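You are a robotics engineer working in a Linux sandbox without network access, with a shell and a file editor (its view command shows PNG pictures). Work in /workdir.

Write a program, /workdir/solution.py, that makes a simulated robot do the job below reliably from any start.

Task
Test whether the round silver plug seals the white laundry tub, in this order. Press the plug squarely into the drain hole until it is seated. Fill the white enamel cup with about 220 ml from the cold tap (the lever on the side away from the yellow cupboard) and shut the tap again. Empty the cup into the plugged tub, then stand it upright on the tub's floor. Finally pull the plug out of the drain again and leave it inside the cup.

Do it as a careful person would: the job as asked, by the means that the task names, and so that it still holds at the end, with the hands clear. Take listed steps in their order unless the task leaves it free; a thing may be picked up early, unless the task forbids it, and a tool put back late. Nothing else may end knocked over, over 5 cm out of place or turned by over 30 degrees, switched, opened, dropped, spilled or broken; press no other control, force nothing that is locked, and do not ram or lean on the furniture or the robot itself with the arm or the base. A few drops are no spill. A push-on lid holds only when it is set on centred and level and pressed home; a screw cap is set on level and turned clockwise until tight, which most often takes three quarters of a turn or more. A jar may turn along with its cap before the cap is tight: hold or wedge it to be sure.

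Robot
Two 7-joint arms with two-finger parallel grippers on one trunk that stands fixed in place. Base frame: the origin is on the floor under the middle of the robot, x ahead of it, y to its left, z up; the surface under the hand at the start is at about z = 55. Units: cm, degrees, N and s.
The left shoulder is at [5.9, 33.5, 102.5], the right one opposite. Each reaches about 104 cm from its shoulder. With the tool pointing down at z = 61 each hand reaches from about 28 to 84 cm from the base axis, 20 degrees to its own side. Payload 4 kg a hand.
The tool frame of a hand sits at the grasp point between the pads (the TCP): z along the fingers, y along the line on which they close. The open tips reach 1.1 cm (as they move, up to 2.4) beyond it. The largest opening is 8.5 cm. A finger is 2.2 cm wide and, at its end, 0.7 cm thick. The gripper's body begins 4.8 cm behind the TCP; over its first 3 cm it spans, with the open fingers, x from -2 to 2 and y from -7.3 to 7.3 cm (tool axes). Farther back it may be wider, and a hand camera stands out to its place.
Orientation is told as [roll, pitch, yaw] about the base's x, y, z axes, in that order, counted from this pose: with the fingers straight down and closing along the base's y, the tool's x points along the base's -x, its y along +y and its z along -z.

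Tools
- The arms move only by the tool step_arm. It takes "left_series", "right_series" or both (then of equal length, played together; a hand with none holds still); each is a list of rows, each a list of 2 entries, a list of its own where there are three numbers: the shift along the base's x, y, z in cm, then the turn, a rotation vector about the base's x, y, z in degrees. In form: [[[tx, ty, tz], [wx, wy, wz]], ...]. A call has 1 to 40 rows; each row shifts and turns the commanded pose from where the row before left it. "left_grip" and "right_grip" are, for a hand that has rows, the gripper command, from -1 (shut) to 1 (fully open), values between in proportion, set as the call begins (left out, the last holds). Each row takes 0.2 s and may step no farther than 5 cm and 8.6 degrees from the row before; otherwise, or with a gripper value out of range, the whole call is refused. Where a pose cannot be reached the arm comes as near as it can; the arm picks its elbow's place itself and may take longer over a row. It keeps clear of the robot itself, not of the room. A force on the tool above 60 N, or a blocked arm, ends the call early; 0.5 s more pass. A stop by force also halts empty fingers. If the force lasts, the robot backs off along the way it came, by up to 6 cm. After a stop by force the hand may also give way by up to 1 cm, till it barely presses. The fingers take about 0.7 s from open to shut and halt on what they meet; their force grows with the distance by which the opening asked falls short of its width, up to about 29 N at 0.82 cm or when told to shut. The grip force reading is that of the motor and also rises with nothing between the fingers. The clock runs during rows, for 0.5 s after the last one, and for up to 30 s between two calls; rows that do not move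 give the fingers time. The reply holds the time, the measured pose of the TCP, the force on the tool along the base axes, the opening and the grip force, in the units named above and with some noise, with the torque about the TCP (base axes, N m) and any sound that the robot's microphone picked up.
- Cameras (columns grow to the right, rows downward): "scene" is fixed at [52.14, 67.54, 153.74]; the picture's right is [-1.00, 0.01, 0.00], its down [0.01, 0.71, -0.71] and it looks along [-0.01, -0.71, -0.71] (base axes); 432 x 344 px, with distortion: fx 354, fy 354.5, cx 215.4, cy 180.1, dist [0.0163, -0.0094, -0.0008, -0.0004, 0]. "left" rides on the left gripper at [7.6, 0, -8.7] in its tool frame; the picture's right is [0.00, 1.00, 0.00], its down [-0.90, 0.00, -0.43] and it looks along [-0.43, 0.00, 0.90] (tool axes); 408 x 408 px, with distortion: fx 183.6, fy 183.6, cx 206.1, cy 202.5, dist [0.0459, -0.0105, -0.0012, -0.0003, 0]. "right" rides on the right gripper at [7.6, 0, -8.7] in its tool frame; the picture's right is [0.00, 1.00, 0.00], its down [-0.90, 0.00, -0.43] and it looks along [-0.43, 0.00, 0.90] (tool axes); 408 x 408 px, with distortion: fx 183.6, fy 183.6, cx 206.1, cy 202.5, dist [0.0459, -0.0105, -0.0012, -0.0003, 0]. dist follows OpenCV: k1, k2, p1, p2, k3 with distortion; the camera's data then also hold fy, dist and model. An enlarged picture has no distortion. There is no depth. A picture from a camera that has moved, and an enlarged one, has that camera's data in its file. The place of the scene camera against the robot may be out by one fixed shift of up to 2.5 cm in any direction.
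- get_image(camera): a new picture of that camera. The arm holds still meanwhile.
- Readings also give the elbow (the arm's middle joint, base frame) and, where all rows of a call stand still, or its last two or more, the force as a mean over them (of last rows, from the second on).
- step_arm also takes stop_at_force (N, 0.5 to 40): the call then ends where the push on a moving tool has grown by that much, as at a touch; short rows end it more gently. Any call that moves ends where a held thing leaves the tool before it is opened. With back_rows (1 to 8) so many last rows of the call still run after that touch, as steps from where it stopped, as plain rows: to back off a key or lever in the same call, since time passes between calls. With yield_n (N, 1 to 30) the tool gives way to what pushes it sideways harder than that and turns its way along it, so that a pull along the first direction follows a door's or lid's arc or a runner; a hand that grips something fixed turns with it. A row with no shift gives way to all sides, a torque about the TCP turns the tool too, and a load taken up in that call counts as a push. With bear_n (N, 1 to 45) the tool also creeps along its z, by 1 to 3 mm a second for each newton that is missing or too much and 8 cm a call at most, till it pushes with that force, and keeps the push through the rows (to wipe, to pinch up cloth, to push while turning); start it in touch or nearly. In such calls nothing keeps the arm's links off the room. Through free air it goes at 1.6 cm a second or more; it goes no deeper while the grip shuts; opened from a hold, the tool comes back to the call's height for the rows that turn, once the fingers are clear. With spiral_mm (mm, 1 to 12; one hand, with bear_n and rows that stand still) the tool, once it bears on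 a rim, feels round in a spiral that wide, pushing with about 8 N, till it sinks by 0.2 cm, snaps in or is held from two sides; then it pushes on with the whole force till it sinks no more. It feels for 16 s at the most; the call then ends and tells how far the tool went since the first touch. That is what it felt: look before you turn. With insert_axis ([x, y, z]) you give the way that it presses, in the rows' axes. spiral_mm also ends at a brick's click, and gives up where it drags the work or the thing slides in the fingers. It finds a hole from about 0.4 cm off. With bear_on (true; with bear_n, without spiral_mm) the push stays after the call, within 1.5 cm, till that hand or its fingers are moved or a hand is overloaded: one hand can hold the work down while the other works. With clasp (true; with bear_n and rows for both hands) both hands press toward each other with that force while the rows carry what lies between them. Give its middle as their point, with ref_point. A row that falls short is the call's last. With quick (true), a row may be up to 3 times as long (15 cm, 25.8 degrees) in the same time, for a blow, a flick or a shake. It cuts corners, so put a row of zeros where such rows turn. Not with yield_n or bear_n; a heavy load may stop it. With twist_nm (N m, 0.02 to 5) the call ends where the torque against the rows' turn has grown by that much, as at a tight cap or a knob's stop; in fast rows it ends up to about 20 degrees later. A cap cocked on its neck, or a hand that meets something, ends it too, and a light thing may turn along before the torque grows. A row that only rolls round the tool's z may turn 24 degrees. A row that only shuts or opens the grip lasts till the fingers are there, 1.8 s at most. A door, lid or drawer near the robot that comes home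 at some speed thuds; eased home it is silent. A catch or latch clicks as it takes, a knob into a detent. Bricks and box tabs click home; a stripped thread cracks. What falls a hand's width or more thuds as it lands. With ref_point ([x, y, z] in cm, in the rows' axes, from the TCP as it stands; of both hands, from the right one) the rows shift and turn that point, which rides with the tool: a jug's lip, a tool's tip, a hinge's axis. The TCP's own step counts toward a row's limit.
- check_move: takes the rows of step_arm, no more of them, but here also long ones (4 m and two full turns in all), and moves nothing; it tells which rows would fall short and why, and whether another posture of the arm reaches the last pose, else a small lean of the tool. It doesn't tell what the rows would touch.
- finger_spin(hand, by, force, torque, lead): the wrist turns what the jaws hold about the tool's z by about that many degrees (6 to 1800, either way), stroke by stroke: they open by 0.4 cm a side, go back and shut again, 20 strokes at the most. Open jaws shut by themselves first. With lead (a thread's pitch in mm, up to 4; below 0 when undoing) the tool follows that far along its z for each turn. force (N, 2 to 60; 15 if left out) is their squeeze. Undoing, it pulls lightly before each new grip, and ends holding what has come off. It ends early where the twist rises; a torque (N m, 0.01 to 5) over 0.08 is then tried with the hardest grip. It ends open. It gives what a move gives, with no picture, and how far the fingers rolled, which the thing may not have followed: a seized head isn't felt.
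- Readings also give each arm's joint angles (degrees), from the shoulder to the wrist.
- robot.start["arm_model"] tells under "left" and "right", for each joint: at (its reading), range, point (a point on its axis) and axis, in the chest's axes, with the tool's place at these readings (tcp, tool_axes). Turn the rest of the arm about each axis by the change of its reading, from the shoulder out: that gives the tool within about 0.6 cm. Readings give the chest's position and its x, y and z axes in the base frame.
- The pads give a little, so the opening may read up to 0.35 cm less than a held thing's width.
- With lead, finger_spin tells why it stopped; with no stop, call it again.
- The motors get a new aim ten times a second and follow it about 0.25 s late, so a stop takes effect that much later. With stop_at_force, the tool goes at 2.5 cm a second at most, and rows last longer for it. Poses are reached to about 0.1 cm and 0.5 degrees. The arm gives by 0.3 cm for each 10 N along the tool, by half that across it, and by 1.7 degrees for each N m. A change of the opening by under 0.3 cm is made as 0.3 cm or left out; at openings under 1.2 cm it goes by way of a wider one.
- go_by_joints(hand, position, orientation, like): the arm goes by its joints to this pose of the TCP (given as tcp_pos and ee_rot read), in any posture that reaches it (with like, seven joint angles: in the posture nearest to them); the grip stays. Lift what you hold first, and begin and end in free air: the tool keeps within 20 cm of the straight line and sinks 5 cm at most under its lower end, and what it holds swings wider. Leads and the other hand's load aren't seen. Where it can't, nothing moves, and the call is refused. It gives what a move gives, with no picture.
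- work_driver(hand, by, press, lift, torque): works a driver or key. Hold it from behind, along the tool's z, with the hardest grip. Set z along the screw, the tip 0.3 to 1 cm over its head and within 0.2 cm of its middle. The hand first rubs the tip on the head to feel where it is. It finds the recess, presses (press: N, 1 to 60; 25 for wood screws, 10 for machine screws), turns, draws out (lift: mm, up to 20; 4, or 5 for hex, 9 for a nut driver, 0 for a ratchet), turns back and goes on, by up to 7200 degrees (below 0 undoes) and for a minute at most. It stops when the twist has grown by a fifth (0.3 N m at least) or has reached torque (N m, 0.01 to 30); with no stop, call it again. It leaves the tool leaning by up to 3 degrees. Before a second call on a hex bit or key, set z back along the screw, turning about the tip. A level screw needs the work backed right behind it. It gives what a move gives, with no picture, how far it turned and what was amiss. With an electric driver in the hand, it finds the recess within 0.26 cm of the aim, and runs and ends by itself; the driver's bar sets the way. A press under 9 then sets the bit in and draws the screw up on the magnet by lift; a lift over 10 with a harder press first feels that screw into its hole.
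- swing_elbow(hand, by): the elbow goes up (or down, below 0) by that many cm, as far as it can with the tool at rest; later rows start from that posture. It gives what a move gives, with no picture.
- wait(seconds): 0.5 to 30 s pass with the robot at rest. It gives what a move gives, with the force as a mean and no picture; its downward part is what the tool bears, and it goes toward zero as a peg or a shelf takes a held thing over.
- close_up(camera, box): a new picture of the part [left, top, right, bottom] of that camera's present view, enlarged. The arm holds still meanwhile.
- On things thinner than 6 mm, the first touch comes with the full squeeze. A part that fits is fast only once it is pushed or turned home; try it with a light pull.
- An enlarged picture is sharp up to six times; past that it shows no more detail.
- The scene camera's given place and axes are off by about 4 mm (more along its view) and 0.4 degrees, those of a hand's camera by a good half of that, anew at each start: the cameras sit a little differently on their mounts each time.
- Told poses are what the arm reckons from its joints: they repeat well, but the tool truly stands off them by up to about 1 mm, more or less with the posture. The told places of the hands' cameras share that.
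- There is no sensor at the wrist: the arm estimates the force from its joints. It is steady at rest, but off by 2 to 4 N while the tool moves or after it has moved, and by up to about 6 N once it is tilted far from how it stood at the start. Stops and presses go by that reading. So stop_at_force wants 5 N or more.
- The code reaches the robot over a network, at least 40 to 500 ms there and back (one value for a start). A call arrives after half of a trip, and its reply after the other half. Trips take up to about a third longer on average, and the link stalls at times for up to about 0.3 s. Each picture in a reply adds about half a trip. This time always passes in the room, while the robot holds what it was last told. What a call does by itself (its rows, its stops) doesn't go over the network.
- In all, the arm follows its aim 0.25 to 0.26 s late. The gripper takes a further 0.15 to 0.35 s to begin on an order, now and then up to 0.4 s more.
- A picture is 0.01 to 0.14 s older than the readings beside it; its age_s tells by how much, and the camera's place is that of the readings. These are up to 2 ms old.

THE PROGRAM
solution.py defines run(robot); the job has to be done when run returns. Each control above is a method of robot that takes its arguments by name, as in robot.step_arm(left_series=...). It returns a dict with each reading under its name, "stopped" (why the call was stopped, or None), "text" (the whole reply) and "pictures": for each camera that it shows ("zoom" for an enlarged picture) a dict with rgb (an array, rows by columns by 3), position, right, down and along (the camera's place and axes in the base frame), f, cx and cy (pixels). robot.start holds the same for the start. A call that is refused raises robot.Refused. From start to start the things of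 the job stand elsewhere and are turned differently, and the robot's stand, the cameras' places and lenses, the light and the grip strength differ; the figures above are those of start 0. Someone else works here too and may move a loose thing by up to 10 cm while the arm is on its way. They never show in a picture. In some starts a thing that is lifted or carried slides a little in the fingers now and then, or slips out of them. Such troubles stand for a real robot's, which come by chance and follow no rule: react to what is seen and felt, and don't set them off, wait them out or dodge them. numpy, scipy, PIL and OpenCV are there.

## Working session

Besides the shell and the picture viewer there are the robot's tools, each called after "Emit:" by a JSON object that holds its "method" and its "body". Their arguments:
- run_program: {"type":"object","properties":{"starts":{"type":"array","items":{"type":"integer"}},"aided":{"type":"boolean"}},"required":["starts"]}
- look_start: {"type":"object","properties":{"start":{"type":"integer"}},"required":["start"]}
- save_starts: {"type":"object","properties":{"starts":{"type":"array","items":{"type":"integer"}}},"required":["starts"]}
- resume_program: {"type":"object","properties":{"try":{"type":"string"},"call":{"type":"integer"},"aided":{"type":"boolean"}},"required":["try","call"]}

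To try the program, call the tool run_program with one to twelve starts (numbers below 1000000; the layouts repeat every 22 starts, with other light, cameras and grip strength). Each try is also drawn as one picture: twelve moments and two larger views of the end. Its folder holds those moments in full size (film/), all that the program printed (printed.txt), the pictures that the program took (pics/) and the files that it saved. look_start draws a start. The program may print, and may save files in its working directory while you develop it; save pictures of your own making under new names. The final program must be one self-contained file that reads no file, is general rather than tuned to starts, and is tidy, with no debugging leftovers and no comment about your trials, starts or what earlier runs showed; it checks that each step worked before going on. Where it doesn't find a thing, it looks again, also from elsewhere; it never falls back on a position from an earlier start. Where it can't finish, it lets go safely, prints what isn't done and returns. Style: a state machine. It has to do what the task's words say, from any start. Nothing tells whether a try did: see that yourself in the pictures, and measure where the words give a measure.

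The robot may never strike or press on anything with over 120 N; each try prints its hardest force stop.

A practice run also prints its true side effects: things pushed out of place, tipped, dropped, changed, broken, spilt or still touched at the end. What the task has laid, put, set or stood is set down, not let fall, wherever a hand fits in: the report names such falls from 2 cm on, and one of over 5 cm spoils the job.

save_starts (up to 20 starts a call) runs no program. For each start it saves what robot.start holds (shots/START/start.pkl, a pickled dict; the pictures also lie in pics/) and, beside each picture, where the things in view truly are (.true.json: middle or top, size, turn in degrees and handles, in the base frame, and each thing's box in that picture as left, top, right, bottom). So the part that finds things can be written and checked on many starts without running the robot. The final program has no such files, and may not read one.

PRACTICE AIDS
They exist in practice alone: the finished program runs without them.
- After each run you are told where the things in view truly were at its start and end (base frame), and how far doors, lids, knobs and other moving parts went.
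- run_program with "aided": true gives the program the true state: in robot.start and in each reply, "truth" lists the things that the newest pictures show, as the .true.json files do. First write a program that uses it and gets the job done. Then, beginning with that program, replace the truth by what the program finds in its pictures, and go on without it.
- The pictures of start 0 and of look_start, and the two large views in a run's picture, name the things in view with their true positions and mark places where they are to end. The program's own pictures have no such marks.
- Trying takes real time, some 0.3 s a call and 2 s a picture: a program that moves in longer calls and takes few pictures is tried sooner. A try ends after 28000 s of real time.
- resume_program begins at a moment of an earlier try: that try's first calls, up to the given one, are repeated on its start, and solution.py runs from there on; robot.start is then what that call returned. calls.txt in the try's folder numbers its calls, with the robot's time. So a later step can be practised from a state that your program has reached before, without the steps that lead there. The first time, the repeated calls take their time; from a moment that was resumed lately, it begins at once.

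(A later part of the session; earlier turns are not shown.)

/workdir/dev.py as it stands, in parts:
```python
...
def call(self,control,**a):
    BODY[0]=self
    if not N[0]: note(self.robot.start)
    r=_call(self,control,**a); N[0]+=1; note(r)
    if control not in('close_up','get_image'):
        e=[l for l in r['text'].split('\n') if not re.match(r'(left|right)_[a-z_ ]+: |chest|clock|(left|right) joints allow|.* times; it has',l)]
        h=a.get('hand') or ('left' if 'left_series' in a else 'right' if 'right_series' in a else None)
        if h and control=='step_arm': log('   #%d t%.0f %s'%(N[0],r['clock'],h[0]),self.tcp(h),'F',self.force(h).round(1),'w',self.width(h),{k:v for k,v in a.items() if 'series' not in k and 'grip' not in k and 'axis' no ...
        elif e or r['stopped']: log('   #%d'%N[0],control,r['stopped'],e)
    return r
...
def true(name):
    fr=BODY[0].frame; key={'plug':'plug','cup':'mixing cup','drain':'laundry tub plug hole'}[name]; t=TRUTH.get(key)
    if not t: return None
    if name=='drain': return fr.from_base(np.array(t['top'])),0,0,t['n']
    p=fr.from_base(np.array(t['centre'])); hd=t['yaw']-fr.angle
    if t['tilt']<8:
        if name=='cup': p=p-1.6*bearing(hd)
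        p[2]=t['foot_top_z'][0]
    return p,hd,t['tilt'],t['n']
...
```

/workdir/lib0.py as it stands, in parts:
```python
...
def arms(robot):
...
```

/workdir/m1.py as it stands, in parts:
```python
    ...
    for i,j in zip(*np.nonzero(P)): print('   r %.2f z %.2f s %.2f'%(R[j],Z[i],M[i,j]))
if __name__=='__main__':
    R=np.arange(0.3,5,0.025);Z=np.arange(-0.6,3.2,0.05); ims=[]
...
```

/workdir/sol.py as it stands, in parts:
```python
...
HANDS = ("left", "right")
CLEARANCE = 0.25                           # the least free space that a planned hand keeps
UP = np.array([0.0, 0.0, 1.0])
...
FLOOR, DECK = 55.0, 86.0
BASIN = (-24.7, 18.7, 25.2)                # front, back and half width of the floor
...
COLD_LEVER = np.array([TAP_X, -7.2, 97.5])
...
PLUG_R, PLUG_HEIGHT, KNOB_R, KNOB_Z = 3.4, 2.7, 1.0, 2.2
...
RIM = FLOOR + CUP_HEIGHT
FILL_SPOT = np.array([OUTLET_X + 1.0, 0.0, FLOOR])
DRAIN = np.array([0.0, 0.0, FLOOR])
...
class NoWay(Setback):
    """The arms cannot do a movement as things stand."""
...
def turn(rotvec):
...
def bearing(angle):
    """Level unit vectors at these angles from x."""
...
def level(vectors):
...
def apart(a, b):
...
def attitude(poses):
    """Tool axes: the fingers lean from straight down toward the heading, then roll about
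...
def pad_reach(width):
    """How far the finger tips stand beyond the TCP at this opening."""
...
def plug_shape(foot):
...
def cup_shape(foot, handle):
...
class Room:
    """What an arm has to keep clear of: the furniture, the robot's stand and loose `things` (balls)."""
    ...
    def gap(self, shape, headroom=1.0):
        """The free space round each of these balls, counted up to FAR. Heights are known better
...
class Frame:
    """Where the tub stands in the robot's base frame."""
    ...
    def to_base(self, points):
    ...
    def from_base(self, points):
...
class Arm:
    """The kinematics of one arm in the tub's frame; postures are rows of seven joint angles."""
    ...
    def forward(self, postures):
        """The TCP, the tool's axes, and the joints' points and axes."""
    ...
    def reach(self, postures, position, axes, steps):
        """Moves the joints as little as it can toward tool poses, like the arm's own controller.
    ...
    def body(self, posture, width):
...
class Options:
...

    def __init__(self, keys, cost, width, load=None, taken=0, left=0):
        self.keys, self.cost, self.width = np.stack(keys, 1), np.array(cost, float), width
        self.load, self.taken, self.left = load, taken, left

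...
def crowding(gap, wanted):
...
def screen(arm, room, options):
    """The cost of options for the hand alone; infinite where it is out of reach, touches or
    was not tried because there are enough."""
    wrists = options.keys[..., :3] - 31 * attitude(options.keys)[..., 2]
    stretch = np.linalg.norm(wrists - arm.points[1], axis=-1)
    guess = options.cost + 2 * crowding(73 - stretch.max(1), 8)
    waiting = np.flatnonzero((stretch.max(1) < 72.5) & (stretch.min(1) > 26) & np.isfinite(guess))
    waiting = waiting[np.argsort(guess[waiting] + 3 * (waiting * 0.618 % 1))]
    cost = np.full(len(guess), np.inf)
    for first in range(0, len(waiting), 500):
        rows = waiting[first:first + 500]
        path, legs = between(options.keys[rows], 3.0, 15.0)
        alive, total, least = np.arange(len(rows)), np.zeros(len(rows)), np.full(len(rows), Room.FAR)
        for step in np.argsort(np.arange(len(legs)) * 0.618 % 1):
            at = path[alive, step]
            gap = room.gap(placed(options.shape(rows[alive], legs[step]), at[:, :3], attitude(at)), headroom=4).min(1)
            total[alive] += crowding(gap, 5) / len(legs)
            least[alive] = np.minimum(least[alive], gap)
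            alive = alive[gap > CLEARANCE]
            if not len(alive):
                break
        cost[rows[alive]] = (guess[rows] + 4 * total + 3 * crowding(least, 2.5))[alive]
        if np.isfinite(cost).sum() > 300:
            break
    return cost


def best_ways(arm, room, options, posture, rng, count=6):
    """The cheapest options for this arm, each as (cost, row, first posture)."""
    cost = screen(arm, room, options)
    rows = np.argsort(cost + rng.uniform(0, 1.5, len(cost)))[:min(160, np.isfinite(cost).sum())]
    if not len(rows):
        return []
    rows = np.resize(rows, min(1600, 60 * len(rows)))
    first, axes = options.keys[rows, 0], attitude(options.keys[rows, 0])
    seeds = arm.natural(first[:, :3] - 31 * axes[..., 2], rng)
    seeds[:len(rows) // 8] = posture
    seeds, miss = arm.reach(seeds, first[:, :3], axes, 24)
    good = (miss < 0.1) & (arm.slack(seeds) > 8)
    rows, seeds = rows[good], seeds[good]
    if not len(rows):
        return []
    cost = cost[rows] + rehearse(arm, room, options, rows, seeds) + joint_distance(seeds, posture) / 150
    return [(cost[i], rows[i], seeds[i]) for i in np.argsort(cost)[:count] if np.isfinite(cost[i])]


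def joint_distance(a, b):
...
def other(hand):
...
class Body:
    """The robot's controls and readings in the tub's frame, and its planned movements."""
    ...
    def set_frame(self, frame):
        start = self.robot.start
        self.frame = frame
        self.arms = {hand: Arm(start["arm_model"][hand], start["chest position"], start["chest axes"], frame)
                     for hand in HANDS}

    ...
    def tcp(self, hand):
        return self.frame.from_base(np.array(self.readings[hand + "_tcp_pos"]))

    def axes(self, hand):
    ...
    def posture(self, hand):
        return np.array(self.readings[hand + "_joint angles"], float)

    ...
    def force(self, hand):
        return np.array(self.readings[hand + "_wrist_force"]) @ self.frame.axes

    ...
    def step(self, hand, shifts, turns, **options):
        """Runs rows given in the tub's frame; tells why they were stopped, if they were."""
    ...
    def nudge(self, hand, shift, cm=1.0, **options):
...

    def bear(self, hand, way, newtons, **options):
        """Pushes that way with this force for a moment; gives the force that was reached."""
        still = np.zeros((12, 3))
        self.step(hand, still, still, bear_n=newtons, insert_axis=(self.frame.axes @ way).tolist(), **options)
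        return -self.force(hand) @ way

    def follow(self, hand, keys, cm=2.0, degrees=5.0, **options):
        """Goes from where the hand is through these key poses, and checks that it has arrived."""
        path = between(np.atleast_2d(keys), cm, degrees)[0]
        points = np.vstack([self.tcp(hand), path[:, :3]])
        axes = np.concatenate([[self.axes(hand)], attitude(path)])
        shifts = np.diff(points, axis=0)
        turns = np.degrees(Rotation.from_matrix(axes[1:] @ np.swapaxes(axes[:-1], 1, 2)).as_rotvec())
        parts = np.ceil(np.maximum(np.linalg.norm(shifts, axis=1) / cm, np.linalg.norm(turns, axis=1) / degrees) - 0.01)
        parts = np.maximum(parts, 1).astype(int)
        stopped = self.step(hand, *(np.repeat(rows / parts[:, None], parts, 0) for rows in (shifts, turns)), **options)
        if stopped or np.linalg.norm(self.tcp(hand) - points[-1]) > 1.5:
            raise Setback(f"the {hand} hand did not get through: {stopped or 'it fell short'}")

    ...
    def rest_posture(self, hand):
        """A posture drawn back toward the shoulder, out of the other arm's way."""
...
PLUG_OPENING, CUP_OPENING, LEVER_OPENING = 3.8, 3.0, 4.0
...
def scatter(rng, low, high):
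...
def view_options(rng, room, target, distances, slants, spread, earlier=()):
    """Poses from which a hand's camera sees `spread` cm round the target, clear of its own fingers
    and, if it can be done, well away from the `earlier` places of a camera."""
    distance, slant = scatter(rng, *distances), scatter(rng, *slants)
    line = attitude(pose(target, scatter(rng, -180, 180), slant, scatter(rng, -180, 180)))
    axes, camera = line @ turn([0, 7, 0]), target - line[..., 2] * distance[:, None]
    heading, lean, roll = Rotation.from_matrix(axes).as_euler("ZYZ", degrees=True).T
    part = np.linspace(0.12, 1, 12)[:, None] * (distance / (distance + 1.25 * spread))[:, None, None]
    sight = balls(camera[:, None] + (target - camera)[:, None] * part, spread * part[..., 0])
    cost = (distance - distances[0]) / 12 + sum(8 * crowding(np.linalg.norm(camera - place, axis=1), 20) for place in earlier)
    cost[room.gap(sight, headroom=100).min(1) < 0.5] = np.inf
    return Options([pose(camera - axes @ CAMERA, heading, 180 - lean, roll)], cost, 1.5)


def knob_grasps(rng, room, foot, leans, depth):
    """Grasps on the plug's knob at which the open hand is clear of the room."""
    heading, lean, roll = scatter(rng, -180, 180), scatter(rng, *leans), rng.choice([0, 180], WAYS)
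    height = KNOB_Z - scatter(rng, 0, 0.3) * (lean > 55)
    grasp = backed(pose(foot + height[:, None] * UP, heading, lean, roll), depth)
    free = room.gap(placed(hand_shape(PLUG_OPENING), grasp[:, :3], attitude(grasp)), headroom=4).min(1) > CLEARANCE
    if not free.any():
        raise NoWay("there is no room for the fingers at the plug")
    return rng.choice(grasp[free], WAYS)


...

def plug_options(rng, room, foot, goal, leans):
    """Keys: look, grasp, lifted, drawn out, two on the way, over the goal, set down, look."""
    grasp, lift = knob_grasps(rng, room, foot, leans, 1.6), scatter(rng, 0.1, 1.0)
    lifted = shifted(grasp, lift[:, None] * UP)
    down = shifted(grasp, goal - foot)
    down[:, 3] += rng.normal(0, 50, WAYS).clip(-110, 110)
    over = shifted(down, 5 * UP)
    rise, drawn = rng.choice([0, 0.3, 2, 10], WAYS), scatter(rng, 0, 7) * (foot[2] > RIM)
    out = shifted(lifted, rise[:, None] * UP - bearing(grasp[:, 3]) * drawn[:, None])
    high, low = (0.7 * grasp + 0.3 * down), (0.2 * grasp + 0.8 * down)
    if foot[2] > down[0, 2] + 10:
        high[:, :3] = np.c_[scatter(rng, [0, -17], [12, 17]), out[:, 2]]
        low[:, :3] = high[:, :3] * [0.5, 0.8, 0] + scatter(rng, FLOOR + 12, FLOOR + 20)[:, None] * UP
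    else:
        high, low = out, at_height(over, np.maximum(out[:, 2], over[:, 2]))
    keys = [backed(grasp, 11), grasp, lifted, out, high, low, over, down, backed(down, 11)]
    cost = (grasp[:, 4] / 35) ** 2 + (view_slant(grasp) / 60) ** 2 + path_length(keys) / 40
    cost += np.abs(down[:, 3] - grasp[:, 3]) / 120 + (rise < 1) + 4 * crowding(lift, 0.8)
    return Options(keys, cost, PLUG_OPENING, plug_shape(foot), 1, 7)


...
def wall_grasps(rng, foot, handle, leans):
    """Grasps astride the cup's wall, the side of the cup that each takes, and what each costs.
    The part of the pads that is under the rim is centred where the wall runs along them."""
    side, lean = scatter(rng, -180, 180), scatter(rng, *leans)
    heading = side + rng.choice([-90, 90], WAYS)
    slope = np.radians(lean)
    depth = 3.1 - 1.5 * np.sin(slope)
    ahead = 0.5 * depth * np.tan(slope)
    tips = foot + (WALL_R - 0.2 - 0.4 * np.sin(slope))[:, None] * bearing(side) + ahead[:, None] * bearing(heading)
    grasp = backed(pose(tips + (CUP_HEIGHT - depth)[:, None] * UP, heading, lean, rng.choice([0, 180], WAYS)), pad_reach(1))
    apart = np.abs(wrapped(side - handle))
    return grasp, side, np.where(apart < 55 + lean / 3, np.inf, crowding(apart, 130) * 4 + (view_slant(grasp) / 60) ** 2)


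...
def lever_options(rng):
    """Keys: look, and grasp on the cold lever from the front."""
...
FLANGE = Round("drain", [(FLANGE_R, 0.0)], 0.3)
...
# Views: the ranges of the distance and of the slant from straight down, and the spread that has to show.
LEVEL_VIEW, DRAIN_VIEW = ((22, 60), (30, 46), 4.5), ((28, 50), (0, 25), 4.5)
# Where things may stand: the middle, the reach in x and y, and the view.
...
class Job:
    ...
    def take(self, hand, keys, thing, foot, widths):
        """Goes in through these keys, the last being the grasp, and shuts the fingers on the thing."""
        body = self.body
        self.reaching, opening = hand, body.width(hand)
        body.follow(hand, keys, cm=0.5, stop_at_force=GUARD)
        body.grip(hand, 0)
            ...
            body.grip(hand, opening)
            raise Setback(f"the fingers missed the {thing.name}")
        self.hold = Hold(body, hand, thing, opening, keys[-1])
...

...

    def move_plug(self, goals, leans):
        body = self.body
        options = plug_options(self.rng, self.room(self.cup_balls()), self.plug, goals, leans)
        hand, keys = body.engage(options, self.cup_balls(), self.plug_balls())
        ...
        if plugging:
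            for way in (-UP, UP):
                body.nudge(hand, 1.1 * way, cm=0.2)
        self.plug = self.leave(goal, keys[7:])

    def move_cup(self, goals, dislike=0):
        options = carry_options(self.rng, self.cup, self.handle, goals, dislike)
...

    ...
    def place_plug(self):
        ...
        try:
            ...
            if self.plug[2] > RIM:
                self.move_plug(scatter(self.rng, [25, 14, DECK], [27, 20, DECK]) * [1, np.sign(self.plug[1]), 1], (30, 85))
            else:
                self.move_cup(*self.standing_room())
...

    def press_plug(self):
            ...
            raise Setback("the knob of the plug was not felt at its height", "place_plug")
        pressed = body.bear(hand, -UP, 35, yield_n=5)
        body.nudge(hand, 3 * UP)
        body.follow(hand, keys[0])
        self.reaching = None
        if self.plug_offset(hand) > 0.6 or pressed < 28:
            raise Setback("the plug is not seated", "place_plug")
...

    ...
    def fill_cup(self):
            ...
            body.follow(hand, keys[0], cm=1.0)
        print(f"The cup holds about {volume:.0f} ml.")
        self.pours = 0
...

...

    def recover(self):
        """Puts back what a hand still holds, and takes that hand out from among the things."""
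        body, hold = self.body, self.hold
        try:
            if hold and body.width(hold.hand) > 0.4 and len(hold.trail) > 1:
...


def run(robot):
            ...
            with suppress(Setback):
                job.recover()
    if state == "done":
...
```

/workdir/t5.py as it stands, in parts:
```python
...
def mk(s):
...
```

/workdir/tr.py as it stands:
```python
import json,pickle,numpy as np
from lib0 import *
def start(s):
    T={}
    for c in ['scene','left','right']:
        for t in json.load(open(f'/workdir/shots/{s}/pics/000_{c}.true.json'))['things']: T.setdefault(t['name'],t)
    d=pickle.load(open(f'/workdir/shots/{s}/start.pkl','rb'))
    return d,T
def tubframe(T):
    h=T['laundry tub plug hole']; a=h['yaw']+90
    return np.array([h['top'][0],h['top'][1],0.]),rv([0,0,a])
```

```bash
cd /workdir && cat > t10.py <<'EOF'
from t5 import *
np.set_printoptions(precision=1,suppress=True,linewidth=220)
for s in map(int,sys.argv[1:]):
    b,plug,cup,hd=mk(s); print(s,[b.arms[h].points[1] for h in HANDS])
    things=[cup_shape(FILL_SPOT,30),plug_shape(DRAIN)]
    for hand in HANDS:
        opt=lever_options(b.rng); arm=b.arms[hand]; w=other(hand)
        room=Room(b.frame,[*things,b.arms[w].body(b.rest_posture(w),4.)],True)
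        ways=best_ways(arm,room,opt,b.rest_posture(hand),b.rng,count=2000)
        print(' ',hand,len(ways))
        seen=[]
        for c,row,q in ways:
            if any(joint_distance(q,p)<25 for p in seen): continue
            seen.append(q)
            if len(seen)>10: break
            keys=opt.keys[row]
            g=arm.reach(q[None],keys[1,:3],attitude(keys[1]),10)[0]
            needed=np.vstack([arm.body(p,LEVER_OPENING) for p in (q,g)])
            o=view_options(b.rng,Room(b.frame,[needed]),FILL_SPOT+8*UP,*LEVEL_VIEW)
            r=Room(b.frame,[*things,needed],True)
            v=best_ways(b.arms[w],r,o,b.rest_posture(w),b.rng)
            print('    %.1f'%c,keys[1,3:],q.round(),'elbow',arm.forward(q)[2][0,3],'sight',np.isfinite(o.cost).sum(),'screen',np.isfinite(screen(b.arms[w],r,o)).sum(),*((v[0][0].round(1),o.keys[v[0][1],0]) if v else ()))
EOF
python3 t10.py 21 3
```

```text
21 [array([ -7.8,  49.1, 102.5]), array([-74.7,  48.6, 102.5])]
  left 923
    3.4 [ 12.4  82.  180. ] [  19.   70.   43.   58.   41.   80. -113.] elbow [-20.9  11.3 116.2] sight 7492 screen 410 1.6 [   0.2    8.8   72.   -27.2   41.8 -128.5]
    3.4 [ 11.5  76.  180. ] [   5.   61.    7.   59.   66.   91. -121.] elbow [-11.1  12.3 122.9] sight 7729 screen 340 1.0 [  -0.8    7.2   72.1  -25.7   36.9 -153.3]
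    3.5 [11.6 75.8  0. ] [11. 62. 22. 59. 55. 85. 63.] elbow [-15.   12.4 122.1] sight 7718 screen 316 1.0 [ -1.8   5.6  71.8 -37.3  37.5 152.6]
    3.6 [12.3 89.7  0. ] [22. 77. 49. 58. 40. 80. 65.] elbow [-22.7  10.5 111.4] sight 6605 screen 349 4.8 [ -1.    3.7  72.3 -46.5  43.8  97. ]
    3.6 [ 11.5  76.  180. ] [ 29.  80.  83.  61.  -2.  70. -87.] elbow [-27.2  11.9 108.8] sight 7384 screen 374 5.4 [   0.6    9.6   71.3  -28.9   47.4 -116.7]
    3.7 [ 9.7 81.9  0. ] [   9.   63.   13.   63. -113.  -89. -125.] elbow [-13.5  11.7 121.3] sight 7557 screen 323 1.1 [ -2.6   3.7  73.7 -36.   38.7 122.2]
    3.7 [13.4 77.1  0. ] [26. 78. 75. 57.  6. 74. 88.] elbow [-25.4  11.3 110.3] sight 7453 screen 369 4.9 [ -2.8   3.2  70.1 -18.2  40.4 172.1]
    3.7 [ 11.2  75.2 180. ] [  10.   61.   18.   60. -123.  -86.   62.] elbow [-14.1  12.6 122.9] sight 7693 screen 346 1.0 [  1.2   8.1  74.3 -21.4  42.3 -91.4]
    3.8 [11.4 82.5  0. ] [  19.   69.   41.   61. -136.  -79. -115.] elbow [-20.6  11.4 116.9] sight 7389 screen 429 1.6 [ -2.9   3.1  72.2 -30.1  39.8 134.1]
    3.8 [ 12.4  82.  180. ] [  23.   73.   53.   58. -148.  -77.   72.] elbow [-23.1  11.3 114.1] sight 7492 screen 374 2.1 [  -1.4    5.7   71.   -16.3   38.7 -148.9]
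  right 0
3 [array([-50. ,  38.5, 102.5]), array([-50.2, -28.5, 102.5])]
  left 1099
    3.9 [  7.   81.8 180. ] [  45.   64.  -17.   62.  113.   69. -124.] elbow [-23.3  11.5 120.8] sight 7578 screen 415 2.8 [10.1 -7.2 77.  70.1 37.1 44.9]
    3.9 [  6.7  83.2 180. ] [  59.   64.   14.   64.   95.   54. -130.] elbow [-30.2   5.9 120.9] sight 7508 screen 420 2.6 [11.4 -8.4 75.3 71.6 34.  79.9]
    3.9 [ 6.2 83.2  0. ] [ 47.  64. -12.  64. 112.  67.  53.] elbow [-24.2  10.7 121. ] sight 7500 screen 375 2.8 [   4.4    9.7   74.7  -40.6   33.3 -113.6]
    3.9 [ 6.2 83.2  0. ] [59. 63. 13. 65. 96. 54. 49.] elbow [-30.2   6.1 121.2] sight 7450 screen 385 4.2 [   2.9   11.5   76.2  -45.6   36.1 -124. ]
    4.0 [  7.   81.8 180. ] [  33.   73.  -51.   62.  137.   85. -113.] elbow [-16.3  16.8 115.1] sight 7447 screen 348 2.1 [   3.7   -9.2   74.9   84.1   34.3 -106. ]
    4.0 [ 6.2 83.2  0. ] [  45.   64.  -16.   64.  -65.  -69. -127.] elbow [-23.3  11.4 120.8] sight 7524 screen 361 2.8 [  7.2   8.8  74.4 -44.8  35.1 -86.6]
    4.0 [ 4.7 79.5  0. ] [  57.   60.   13.   67.  -86.  -50. -128.] elbow [-30.1   7.4 123.2] sight 7706 screen 456 2.4 [  1.3  -6.4  73.9  66.9  41.8 -84. ]
    4.0 [ 4.  74.5  0. ] [67. 61. 36. 66. 68. 33. 65.] elbow [-35.    4.4 122.6] sight 7725 screen 528 1.6 [  -1.2   -5.7   72.6   49.9   41.4 -113.9]
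    4.0 [  5.8  84.1 180. ] [ 50.  64.  -6.  65. -70. -65.  50.] elbow [-25.5   9.6 121.2] sight 7473 screen 398 2.3 [ 11.2 -11.3  80.3  79.8  34.8  75.5]
    4.1 [ 4.2 80.1  0. ] [  32.   69.  -46.   66.  -48.  -80. -116.] elbow [-16.8  17.8 118. ] sight 7658 screen 372 1.8 [  4.   -8.1  75.   86.8  36.6 -84.9]
  right 927
    3.3 [ 13.7  80.5 180. ] [ 12.  44.  -6. 114.  -4. -59.   6.] elbow [-21.8 -22.7 133. ] sight 7539 screen 324 0.7 [ -0.2   4.4  73.  -52.   38.2 103.1]
    3.4 [ 13.7  80.5 180. ] [ 29.  44.  19. 115.   0. -58. -13.] elbow [-24.4 -14.  132.5] sight 7601 screen 307 0.7 [  2.4   6.5  73.9 -74.3  31.9 102.7]
    3.4 [ 12.7  75.9 180. ] [ -6.  45. -35. 112. -15. -52.  31.] elbow [-20.8 -31.9 132.3] sight 7709 screen 325 0.8 [  1.4   4.6  74.3   1.7  36.1 -84.8]
    3.5 [11.7 75.6  0. ] [  -8.   47.  -40.  111.  -19.  -54. -143.] elbow [-20.2 -33.2 131.4] sight 7761 screen 324 0.7 [   1.4    5.6   73.9   -6.1   32.3 -105.2]
    3.5 [ 10.8  79.5 180. ] [ 47.  49.  43. 115.   1. -53. -32.] elbow [-28.   -4.8 129.6] sight 7645 screen 607 0.7 [  3.9   7.7  74.8 -86.   31.6  98. ]
    3.6 [12.7 79.6  0. ] [ -20.   62.  -60.  113.  -14.  -65. -125.] elbow [-15.8 -41.1 122.7] sight 7606 screen 301 0.7 [ -0.6   2.4  73.4 -42.6  41.   87.6]
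    3.6 [12.7 79.6  0. ] [ 49.  51.  48. 115.   6. -56. 141.] elbow [-27.9  -3.5 128.3] sight 7558 screen 314 0.8 [ -0.   -1.1  73.7 -24.2  40.3  79.8]
    3.6 [ 13.7  80.5 180. ] [-26.  77. -77. 113. -11. -69.  75.] elbow [-14.  -46.6 112.8] sight 7534 screen 316 0.8 [  3.4   7.8  74.  -23.8  39.2 -85.5]
    3.6 [ 8.6 69.6  0. ] [ -3.  41. -36. 107. 147.  44.  42.] elbow [-22.8 -30.2 134.3] sight 7836 screen 325 0.8 [  -0.3    6.1   72.8  -11.2   37.2 -120.4]
    3.6 [ 14.6  79.6 180. ] [-20.  59. -56. 112. -11. -61.  50.] elbow [-16.7 -40.8 124.3] sight 7579 screen 315 0.7 [ -0.8   0.9  72.9 -33.4  37.5 101.7]
```

```bash
cd /workdir && cat > ed.py <<'EOF'
class F:
    def __init__(s,p): s.p='/workdir/'+p; s.t=open(s.p).read()
    def sub(s,old,new):
        assert s.t.count(old)==1,(old[:70],s.t.count(old)); s.t=s.t.replace(old,new); s.save(); return s
    def span(s,a,b,new):
        assert s.t.count(a)==1,(a[:70],s.t.count(a))
        i=s.t.index(a); j=s.t.index(b,i); s.t=s.t[:i]+new+s.t[j:]; s.save(); return s
    def save(s): open(s.p,'w').write(s.t)
EOF
python3 - <<'EOF'
from ed import F
b=F('src/b_plan.py')
b.sub('''    def __init__(self, keys, cost, width, load=None, taken=0, left=0):
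        self.keys, self.cost, self.width = np.stack(keys, 1), np.array(cost, float), width
        self.load, self.taken, self.left = load, taken, left''','''    def __init__(self, keys, cost, width, load=None, taken=0, left=0, clearance=CLEARANCE):
        self.keys, self.cost, self.width = np.stack(keys, 1), np.array(cost, float), width
        self.load, self.taken, self.left, self.clearance = load, taken, left, clearance''')
b.sub('alive = alive[gap > CLEARANCE]','alive = alive[gap > options.clearance]')
b.sub('''posture, rng, count=6):
    """The cheapest options for this arm, each as (cost, row, first posture)."""''','''posture, rng, count=8):
    """The cheapest options for this arm that differ well, each as (cost, row, first posture)."""''')
b.sub('''    return [(cost[i], rows[i], seeds[i]) for i in np.argsort(cost)[:count] if np.isfinite(cost[i])]
''','''    ways = []
    while len(ways) < count and np.isfinite(cost).any():
        best = cost.argmin()
        ways.append((cost[best], rows[best], seeds[best]))
        cost[joint_distance(seeds, seeds[best]) < 20 + 8 * len(ways)] = np.inf
    return ways
''')
b.span('    def bear(self','    def follow(','''    def bear(self, hand, way, newtons):
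        """Pushes that way with this force for a moment."""
        still = np.zeros((12, 3))
        self.step(hand, still, still, bear_n=newtons, insert_axis=(self.frame.axes @ way).tolist())

    def press(self, hand, newtons):
        """Presses straight down, giving way sideways as the arm bends, and comes back along the
        same steps so as not to drag anything. Tells whether the force was reached."""
        rest, push, steps = self.force(hand), np.zeros(3), []
        while push[2] < newtons and len(steps) < 9:
            steps.append(0.08 * level(push) - np.clip((newtons - push[2]) / 15, 0.2, 0.6) * UP)
            self.nudge(hand, steps[-1], cm=0.3)
            push = self.force(hand) - rest
        self.step(hand, np.repeat(steps[::-1], 2, 0) / -2, np.zeros((2 * len(steps), 3)))
        return push[2] >= newtons

''')
c=F('src/c_moves.py')
c.sub('cost = (distance - distances[0]) / 12 + sum(8 * crowding(np.linalg.norm(camera - place, axis=1), 20) for place in earlier)',
      'cost = 2 * crowding(distances[1] - distance, 15)\n    cost += sum(8 * crowding(np.linalg.norm(camera - place, axis=1), 20) for place in earlier)')
c.sub('def knob_grasps(rng, room, foot, leans, depth):','def knob_grasps(rng, room, foot, leans, depth, clearance=CLEARANCE):')
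c.sub('headroom=4).min(1) > CLEARANCE','headroom=4).min(1) > clearance')
c.sub('def plug_options(rng, room, foot, goal, leans):','def plug_options(rng, room, foot, goal, leans, clearance):')
c.sub('knob_grasps(rng, room, foot, leans, 1.6)','knob_grasps(rng, room, foot, leans, 1.6, clearance)')
c.sub('plug_shape(foot), 1, 7)','plug_shape(foot), 1, 7, clearance)')
c.sub('depth = 3.1 - 1.5 * np.sin(slope)','depth = 3.55 * np.cos(slope) - 0.95 * np.sin(slope)')
e=F('src/e_job.py')
e.sub('def move_plug(self, goals, leans):','def move_plug(self, goals, leans, clearance=CLEARANCE):')
e.sub('self.plug, goals, leans)','self.plug, goals, leans, clearance)')
e.sub('''            for way in (-UP, UP):
                body.nudge(hand, 1.1 * way, cm=0.2)
''','''            body.press(hand, 15)
''')
e.sub('''    def move_cup(self''','''    def free_plug(self):
        """Draws the plug out from beside the tap, with as much room for the fingers as can be had."""
        goals = scatter(self.rng, [25, 14, DECK], [27, 20, DECK]) * [1, np.sign(self.plug[1]), 1]
        for clearance in np.arange(CLEARANCE, -0.3, -0.15):
            with suppress(NoWay):
                return self.move_plug(goals, (30, 85), clearance)
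        raise NoWay("there is no room for the fingers at the plug")

    def move_cup(self''')
e.sub('''                self.move_plug(scatter(self.rng, [25, 14, DECK], [27, 20, DECK]) * [1, np.sign(self.plug[1]), 1], (30, 85))
''','''                self.free_plug()
''')
e.sub('''        pressed = body.bear(hand, -UP, 35, yield_n=5)
        body.nudge(hand, 3 * UP)
        body.follow(hand, keys[0])''','''        pressed = body.press(hand, 33)
        body.nudge(hand, 2 * UP)
        body.follow(hand, keys[0])''')
e.sub('or pressed < 28:','or not pressed:')
e.sub('''    def recover(self):
        """Puts back what a hand still holds, and takes that hand out from among the things."""
        body, hold = self.body, self.hold
''','''    def recover(self, setback):
        """Puts back what a hand still holds, and takes that hand out from among the things."""
        body, hold = self.body, self.hold
        if isinstance(setback, NoWay):
            self.plug = None
''')
e.sub('job.recover()','job.recover(setback)')
e.sub('((22, 60), (30, 46), 4.5)','((26, 60), (30, 46), 4.5)')
EOF
python3 build.py
cat > dry.py <<'EOF'
"""Dry run: kinematic fake robot + perfect perception.  usage: dry.py seed mover starts..."""
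import sys,time,io,contextlib,os
os.environ['OMP_NUM_THREADS']='1'; os.environ['OPENBLAS_NUM_THREADS']='1'
import numpy as np, sol
from sol import *
from tr import start
np.set_printoptions(precision=1,suppress=True,linewidth=200)
class World: pass
W=World()
class Fake:
    class Refused(Exception): pass
    def __init__(s,n,seed,mover):
        d,T=start(n); s.start=d; s.rng=np.random.default_rng(1000*seed+n)
        h=T['laundry tub plug hole']; s.frame=Frame(h['top'][0]+s.rng.normal(0,.2),h['top'][1]+s.rng.normal(0,.2),h['yaw']+90+s.rng.normal(0,.3))
        fr=s.frame; s.pos={}
        s.pos['plug']=fr.from_base(np.array(T['plug']['centre'])); s.pos['plug'][2]=DECK
        c=T['mixing cup']; s.hd=c['yaw']-fr.angle; s.pos['cup']=fr.from_base(np.array(c['centre']))-1.6*bearing(s.hd); s.pos['cup'][2]=FLOOR
        s.arms={h:Arm(d['arm_model'][h],d['chest position'],d['chest axes'],fr) for h in HANDS}
        s.q={h:np.array(d[h+'_joint angles'],float) for h in HANDS}; s.w={h:8.5 for h in HANDS}; s.pen={h:0 for h in HANDS}
        s.held=None; s.t=0; s.ml=0; s.lever=0; s.moves=mover; s.log=[]
    def pose(s,h): t,a=s.arms[h].forward(s.q[h])[:2]; return t[0],a[0]
    def reply(s,stopped=None,dt=1):
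        s.t+=dt; r={'clock':s.t,'stopped':stopped}
        for h in HANDS:
            t,a=s.pose(h); r[h+'_tcp_pos']=s.frame.to_base(t); r[h+'_joint angles']=s.q[h]; r[h+'_width']=s.w[h]
            r[h+'_ee_rot']=Rotation.from_matrix(s.frame.axes@a@np.diag([-1.,1,-1])).as_euler('xyz',degrees=True); r[h+'_wrist_force']=np.array([0,0,16*s.pen[h]])
        return r
    def wait(s,seconds):
        if s.held and s.held[1]=='lever' and s.lever>5: s.ml+=3.3*seconds
        if s.held and s.held[1]=='cup' and (s.pose(s.held[0])[1]@s.held[3])[2,2]<-0.2: s.ml=0
        return s.reply(dt=seconds)
    def go_by_joints(s,hand,position,orientation,like): s.q[hand]=np.array(like); return s.reply(dt=2.5)
    def shove(s,name):
        room=Room(s.frame); p=s.pos[name]; o=s.pos['cup' if name=='plug' else 'plug']
        for _ in range(200):
            n=p+s.rng.uniform(4,10)*bearing(s.rng.uniform(0,360))
            shape=plug_shape(n) if name=='plug' else cup_shape(n,s.hd)
            if n[2]>RIM and not(23.6<n[0]<28.8 and abs(n[1])<24.5): continue
            cupat,plugat=(n,o) if name=='cup' else (o,n)
            if plugat[2]<RIM and (apart(cupat,plugat)<8.3 or apart(cupat+6*bearing(s.hd),plugat)<5): continue
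            if n[2]<RIM and not(BASIN[0]<n[0]<BASIN[1] and abs(n[1])<BASIN[2]): continue
            if room.gap(shape,headroom=4).min()>0.5: s.pos[name]=n; s.log.append('MOVE %s %s'%(name,n)); return
    def step_arm(s,stop_at_force=None,bear_n=None,insert_axis=None,**a):
        h='left' if 'left_series' in a else 'right'; rows=np.array(a[h+'_series'],float)@s.frame.axes; t,ax=s.pose(h)
        if h+'_grip' in a:
            w=(a[h+'_grip']+1)*4.25; s.w[h]=w
            if w>0.1:
                if s.held and s.held[0]==h and s.held[1]!='lever':
                    n=s.held[1]; s.pos[n][2]=DECK if s.pos[n][2]>80 else FLOOR
                    if n=='cup': v=ax@s.held[4]; s.hd=np.degrees(np.arctan2(v[1],v[0]))
                if s.held and s.held[0]==h: s.held=None
            else:
                near=[n for n,z,r in(('plug',KNOB_Z,1.2),('cup',7,5.5)) if np.linalg.norm(t+1.7*ax[:,2]-s.pos[n]-z*UP)<r]
                if near and s.moves and s.rng.random()<0.35: s.moves-=1; s.shove(near[0])
                elif near: n=near[0]; s.held=(h,n,(s.pos[n]-t)@ax,ax.T,bearing(s.hd)@ax); s.w[h]=2.05 if n=='plug' else 0.85
                elif np.linalg.norm(t-COLD_LEVER)<2: s.held=(h,'lever'); s.w[h]=1.5
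            return s.reply()
        t=t-s.pen[h]*UP
        for sh,rv in rows:
            t=t+sh; ax=turn(rv)@ax; pen=0
            if s.held and s.held[0]==h:
                if s.held[1]=='lever': s.lever-=rv[1]
                else:
                    f=t+ax@s.held[2]; base=DECK if f[0]>20 else FLOOR
                    if s.held[1]=='plug' and apart(f,s.pos['cup'])<2: base+=2.0
                    if np.abs(sh[:2]).max()<0.05 and not rv.any(): pen=max(base-f[2],0)
                    s.pos[s.held[1]]=f+pen*UP
            elif s.w[h]<0.1 and apart(t+2.4*ax[:,2],s.pos['plug'])<1.2: pen=max(s.pos['plug'][2]+PLUG_HEIGHT-(t+pad_reach(0)*ax[:,2])[2],0)
            q,miss=s.arms[h].reach(s.q[h][None],t+pen*UP,ax,4); s.q[h]=q[0]; s.pen[h]=pen
            if pen>0.05 and stop_at_force: s.pen[h]=0; return s.reply('touch')
        return s.reply(dt=0.5+0.2*len(rows))
def install(r,seed):
    def tub_in(pictures,middle,reach,step):
        return (np.array([*r.frame.origin[:2],r.frame.angle]) if step>1 else np.zeros(3)),1.0
    def where(thing): return DRAIN if thing is FLANGE else r.pos[thing.name]+level(r.rng.normal(0,0.12,3))
    def spot(p,thing,guess,reach=2.5):
        f=where(thing); return np.append(f[:2],guess[2]) if np.abs(f-guess)[:2].max()<reach+0.3 and abs(f[2]-guess[2])<3 else None
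    def standing(p,thing,guess,reach):
        f=where(thing); return [(f,1.0)] if (np.abs(f-guess)[:2]<np.add(reach,1)).all() and abs(f[2]-guess[2])<3 else []
    sol.tub_in,sol.spot,sol.standing=tub_in,spot,standing
    sol.handle_in=lambda p,f:(r.hd,1.0); sol.water_volume=lambda p,f:r.ml; sol.held_plug_in=lambda p,f:f
    sol.Picture=lambda *a:None; Body.picture=lambda *a:None
    def init(self,robot): _init(self,robot); self.rng=np.random.default_rng(seed)
    Body.__init__=init
_init=Body.__init__; _engage=Body.engage; _travel=Body.travel
def engage(self,*a,**k):
    name=sys._getframe(1).f_code.co_name
    try: return _engage(self,*a,**k)
    except NoWay: self.robot.log.append('noway:'+name); raise
def travel(self,*a):
    ok=_travel(self,*a)
    if not ok: self.robot.log.append('noroute:'+sys._getframe(2).f_code.co_name)
    return ok
Body.engage=engage; Body.travel=travel
if __name__=='__main__':
    seed,mover=int(sys.argv[1]),int(sys.argv[2])
    for n in map(int,sys.argv[3:]):
        r=Fake(n,seed,mover); install(r,seed); t=time.process_time(); out=io.StringIO()
        with contextlib.redirect_stdout(out): sol.run(r)
        lines=[l for l in out.getvalue().splitlines() if 'holds about' not in l and 'missed the' not in l]
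        print(n,'cpu %.0f t %.0f'%(time.process_time()-t,r.t),dict(Counter(r.log)),dict(Counter(l[:70] for l in lines[:-1])),lines[-1][:40],flush=True)
EOF
(python3 dry.py 0 0 21 20 > d1.txt 2>&1 &) ; python3 dry.py 0 0 3 0 ; sleep 20; cat d1.txt
```

```text
3 cpu 20 t 346 {} {} Done: the plug lies in the cup, which st
0 cpu 23 t 324 {} {} Done: the plug lies in the cup, which st
21 cpu 16 t 346 {} {} Done: the plug lies in the cup, which st
20 cpu 24 t 342 {} {} Done: the plug lies in the cup, which st
```

```bash
cd /workdir && (python3 dry.py 1 0 $(seq 0 21) > d1.txt 2>&1 &) ; timeout 575 python3 dry.py 2 2 $(seq 22 39) 18 19 20 21 > d2.txt 2>&1; cat d1.txt; echo; cat d2.txt
```

```text
0 cpu 21 t 329 {} {} Done: the plug lies in the cup, which st
1 cpu 20 t 353 {} {} Done: the plug lies in the cup, which st
2 cpu 23 t 348 {} {} Done: the plug lies in the cup, which st
3 cpu 21 t 336 {} {} Done: the plug lies in the cup, which st
4 cpu 21 t 351 {} {} Done: the plug lies in the cup, which st
5 cpu 26 t 360 {} {} Done: the plug lies in the cup, which st
6 cpu 21 t 345 {} {} Done: the plug lies in the cup, which st
7 cpu 17 t 357 {} {} Done: the plug lies in the cup, which st
8 cpu 23 t 343 {} {} Done: the plug lies in the cup, which st
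9 cpu 20 t 341 {} {} Done: the plug lies in the cup, which st
10 cpu 18 t 334 {} {} Done: the plug lies in the cup, which st
11 cpu 22 t 347 {} {} Done: the plug lies in the cup, which st
12 cpu 22 t 355 {} {} Done: the plug lies in the cup, which st
13 cpu 28 t 364 {'noroute:engage': 1} {} Done: the plug lies in the cup, which st
14 cpu 20 t 344 {} {} Done: the plug lies in the cup, which st
15 cpu 24 t 358 {} {} Done: the plug lies in the cup, which st
16 cpu 19 t 352 {} {} Done: the plug lies in the cup, which st
17 cpu 20 t 347 {} {} Done: the plug lies in the cup, which st
18 cpu 19 t 349 {} {} Done: the plug lies in the cup, which st
19 cpu 19 t 364 {} {} Done: the plug lies in the cup, which st
20 cpu 24 t 350 {'noway:move_plug': 1} {} Done: the plug lies in the cup, which st
21 cpu 16 t 344 {} {} Done: the plug lies in the cup, which st

22 cpu 24 t 332 {'MOVE cup [  3.8 -12.7  55. ]': 1} {} Done: the plug lies in the cup, which st
23 cpu 29 t 399 {'MOVE plug [25.3  9.7 86. ]': 1, 'MOVE cup [ 5.8 -8.9 55. ]': 1} {} Done: the plug lies in the cup, which st
24 cpu 34 t 404 {'MOVE plug [25.3 14.5 86. ]': 1, 'MOVE cup [ 3.9 16.3 55. ]': 1} {} Done: the plug lies in the cup, which st
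25 cpu 34 t 406 {'MOVE plug [25.7 23.  86. ]': 1, 'MOVE cup [12.  -7.3 55. ]': 1} {} Done: the plug lies in the cup, which st
26 cpu 33 t 397 {'MOVE plug [27.2 22.5 86. ]': 1, 'MOVE cup [ 6.4  5.4 55. ]': 1} {} Done: the plug lies in the cup, which st
27 cpu 33 t 399 {'MOVE cup [-12.9 -13.1  55. ]': 1, 'MOVE cup [10.2  7.3 55. ]': 1} {} Done: the plug lies in the cup, which st
28 cpu 32 t 401 {'MOVE plug [27.  13.8 86. ]': 1, 'MOVE cup [ 6.2 -6.9 55. ]': 1} {} Done: the plug lies in the cup, which st
29 cpu 18 t 355 {} {} Done: the plug lies in the cup, which st
30 cpu 35 t 398 {'MOVE plug [28.4 20.5 86. ]': 1, 'MOVE plug [24.  17.9 86. ]': 1} {'Setback in press_plug: the plug is not seated.': 1} Done: the plug lies in the cup, which st
31 cpu 40 t 396 {'MOVE plug [-5.5 -0.2 55. ]': 1, 'MOVE plug [-1.5  1.2 55. ]': 1, 'noway:stow_plug': 1} {} Done: the plug lies in the cup, which st
32 cpu 20 t 374 {'MOVE cup [-16.5 -13.3  55. ]': 1, 'MOVE cup [-17.3  -4.9  55. ]': 1} {} Done: the plug lies in the cup, which st
33 cpu 30 t 393 {'MOVE cup [-16.9  -8.5  55. ]': 1, 'MOVE cup [ 9.5  9.5 55. ]': 1} {} Done: the plug lies in the cup, which st
34 cpu 30 t 395 {'MOVE plug [27.6 16.7 86. ]': 1, 'MOVE cup [-18.1   6.1  55. ]': 1} {} Done: the plug lies in the cup, which st
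35 cpu 22 t 390 {} {} Done: the plug lies in the cup, which st
36 cpu 27 t 401 {'MOVE plug [25.1 23.5 86. ]': 1, 'MOVE plug [27.8 14.  86. ]': 1} {} Done: the plug lies in the cup, which st
37 cpu 25 t 369 {'MOVE plug [27.9 11.5 86. ]': 1} {} Done: the plug lies in the cup, which st
38 cpu 23 t 402 {'MOVE cup [ -6.1 -15.2  55. ]': 1, 'MOVE plug [-0.4 -9.3 55. ]': 1} {} Done: the plug lies in the cup, which st
39 cpu 25 t 388 {'MOVE cup [ 8.4 -6.7 55. ]': 1, 'MOVE plug [-2.4 -5.1 55. ]': 1} {} Done: the plug lies in the cup, which st
18 cpu 24 t 393 {'MOVE plug [-1.3  7.6 55. ]': 1, 'MOVE plug [-4.3 16.7 55. ]': 1} {} Done: the plug lies in the cup, which st
19 cpu 28 t 406 {'MOVE cup [ 4.1 -8.2 55. ]': 1, 'MOVE plug [ 4.3 -4.6 55. ]': 1} {} Done: the plug lies in the cup, which st
```

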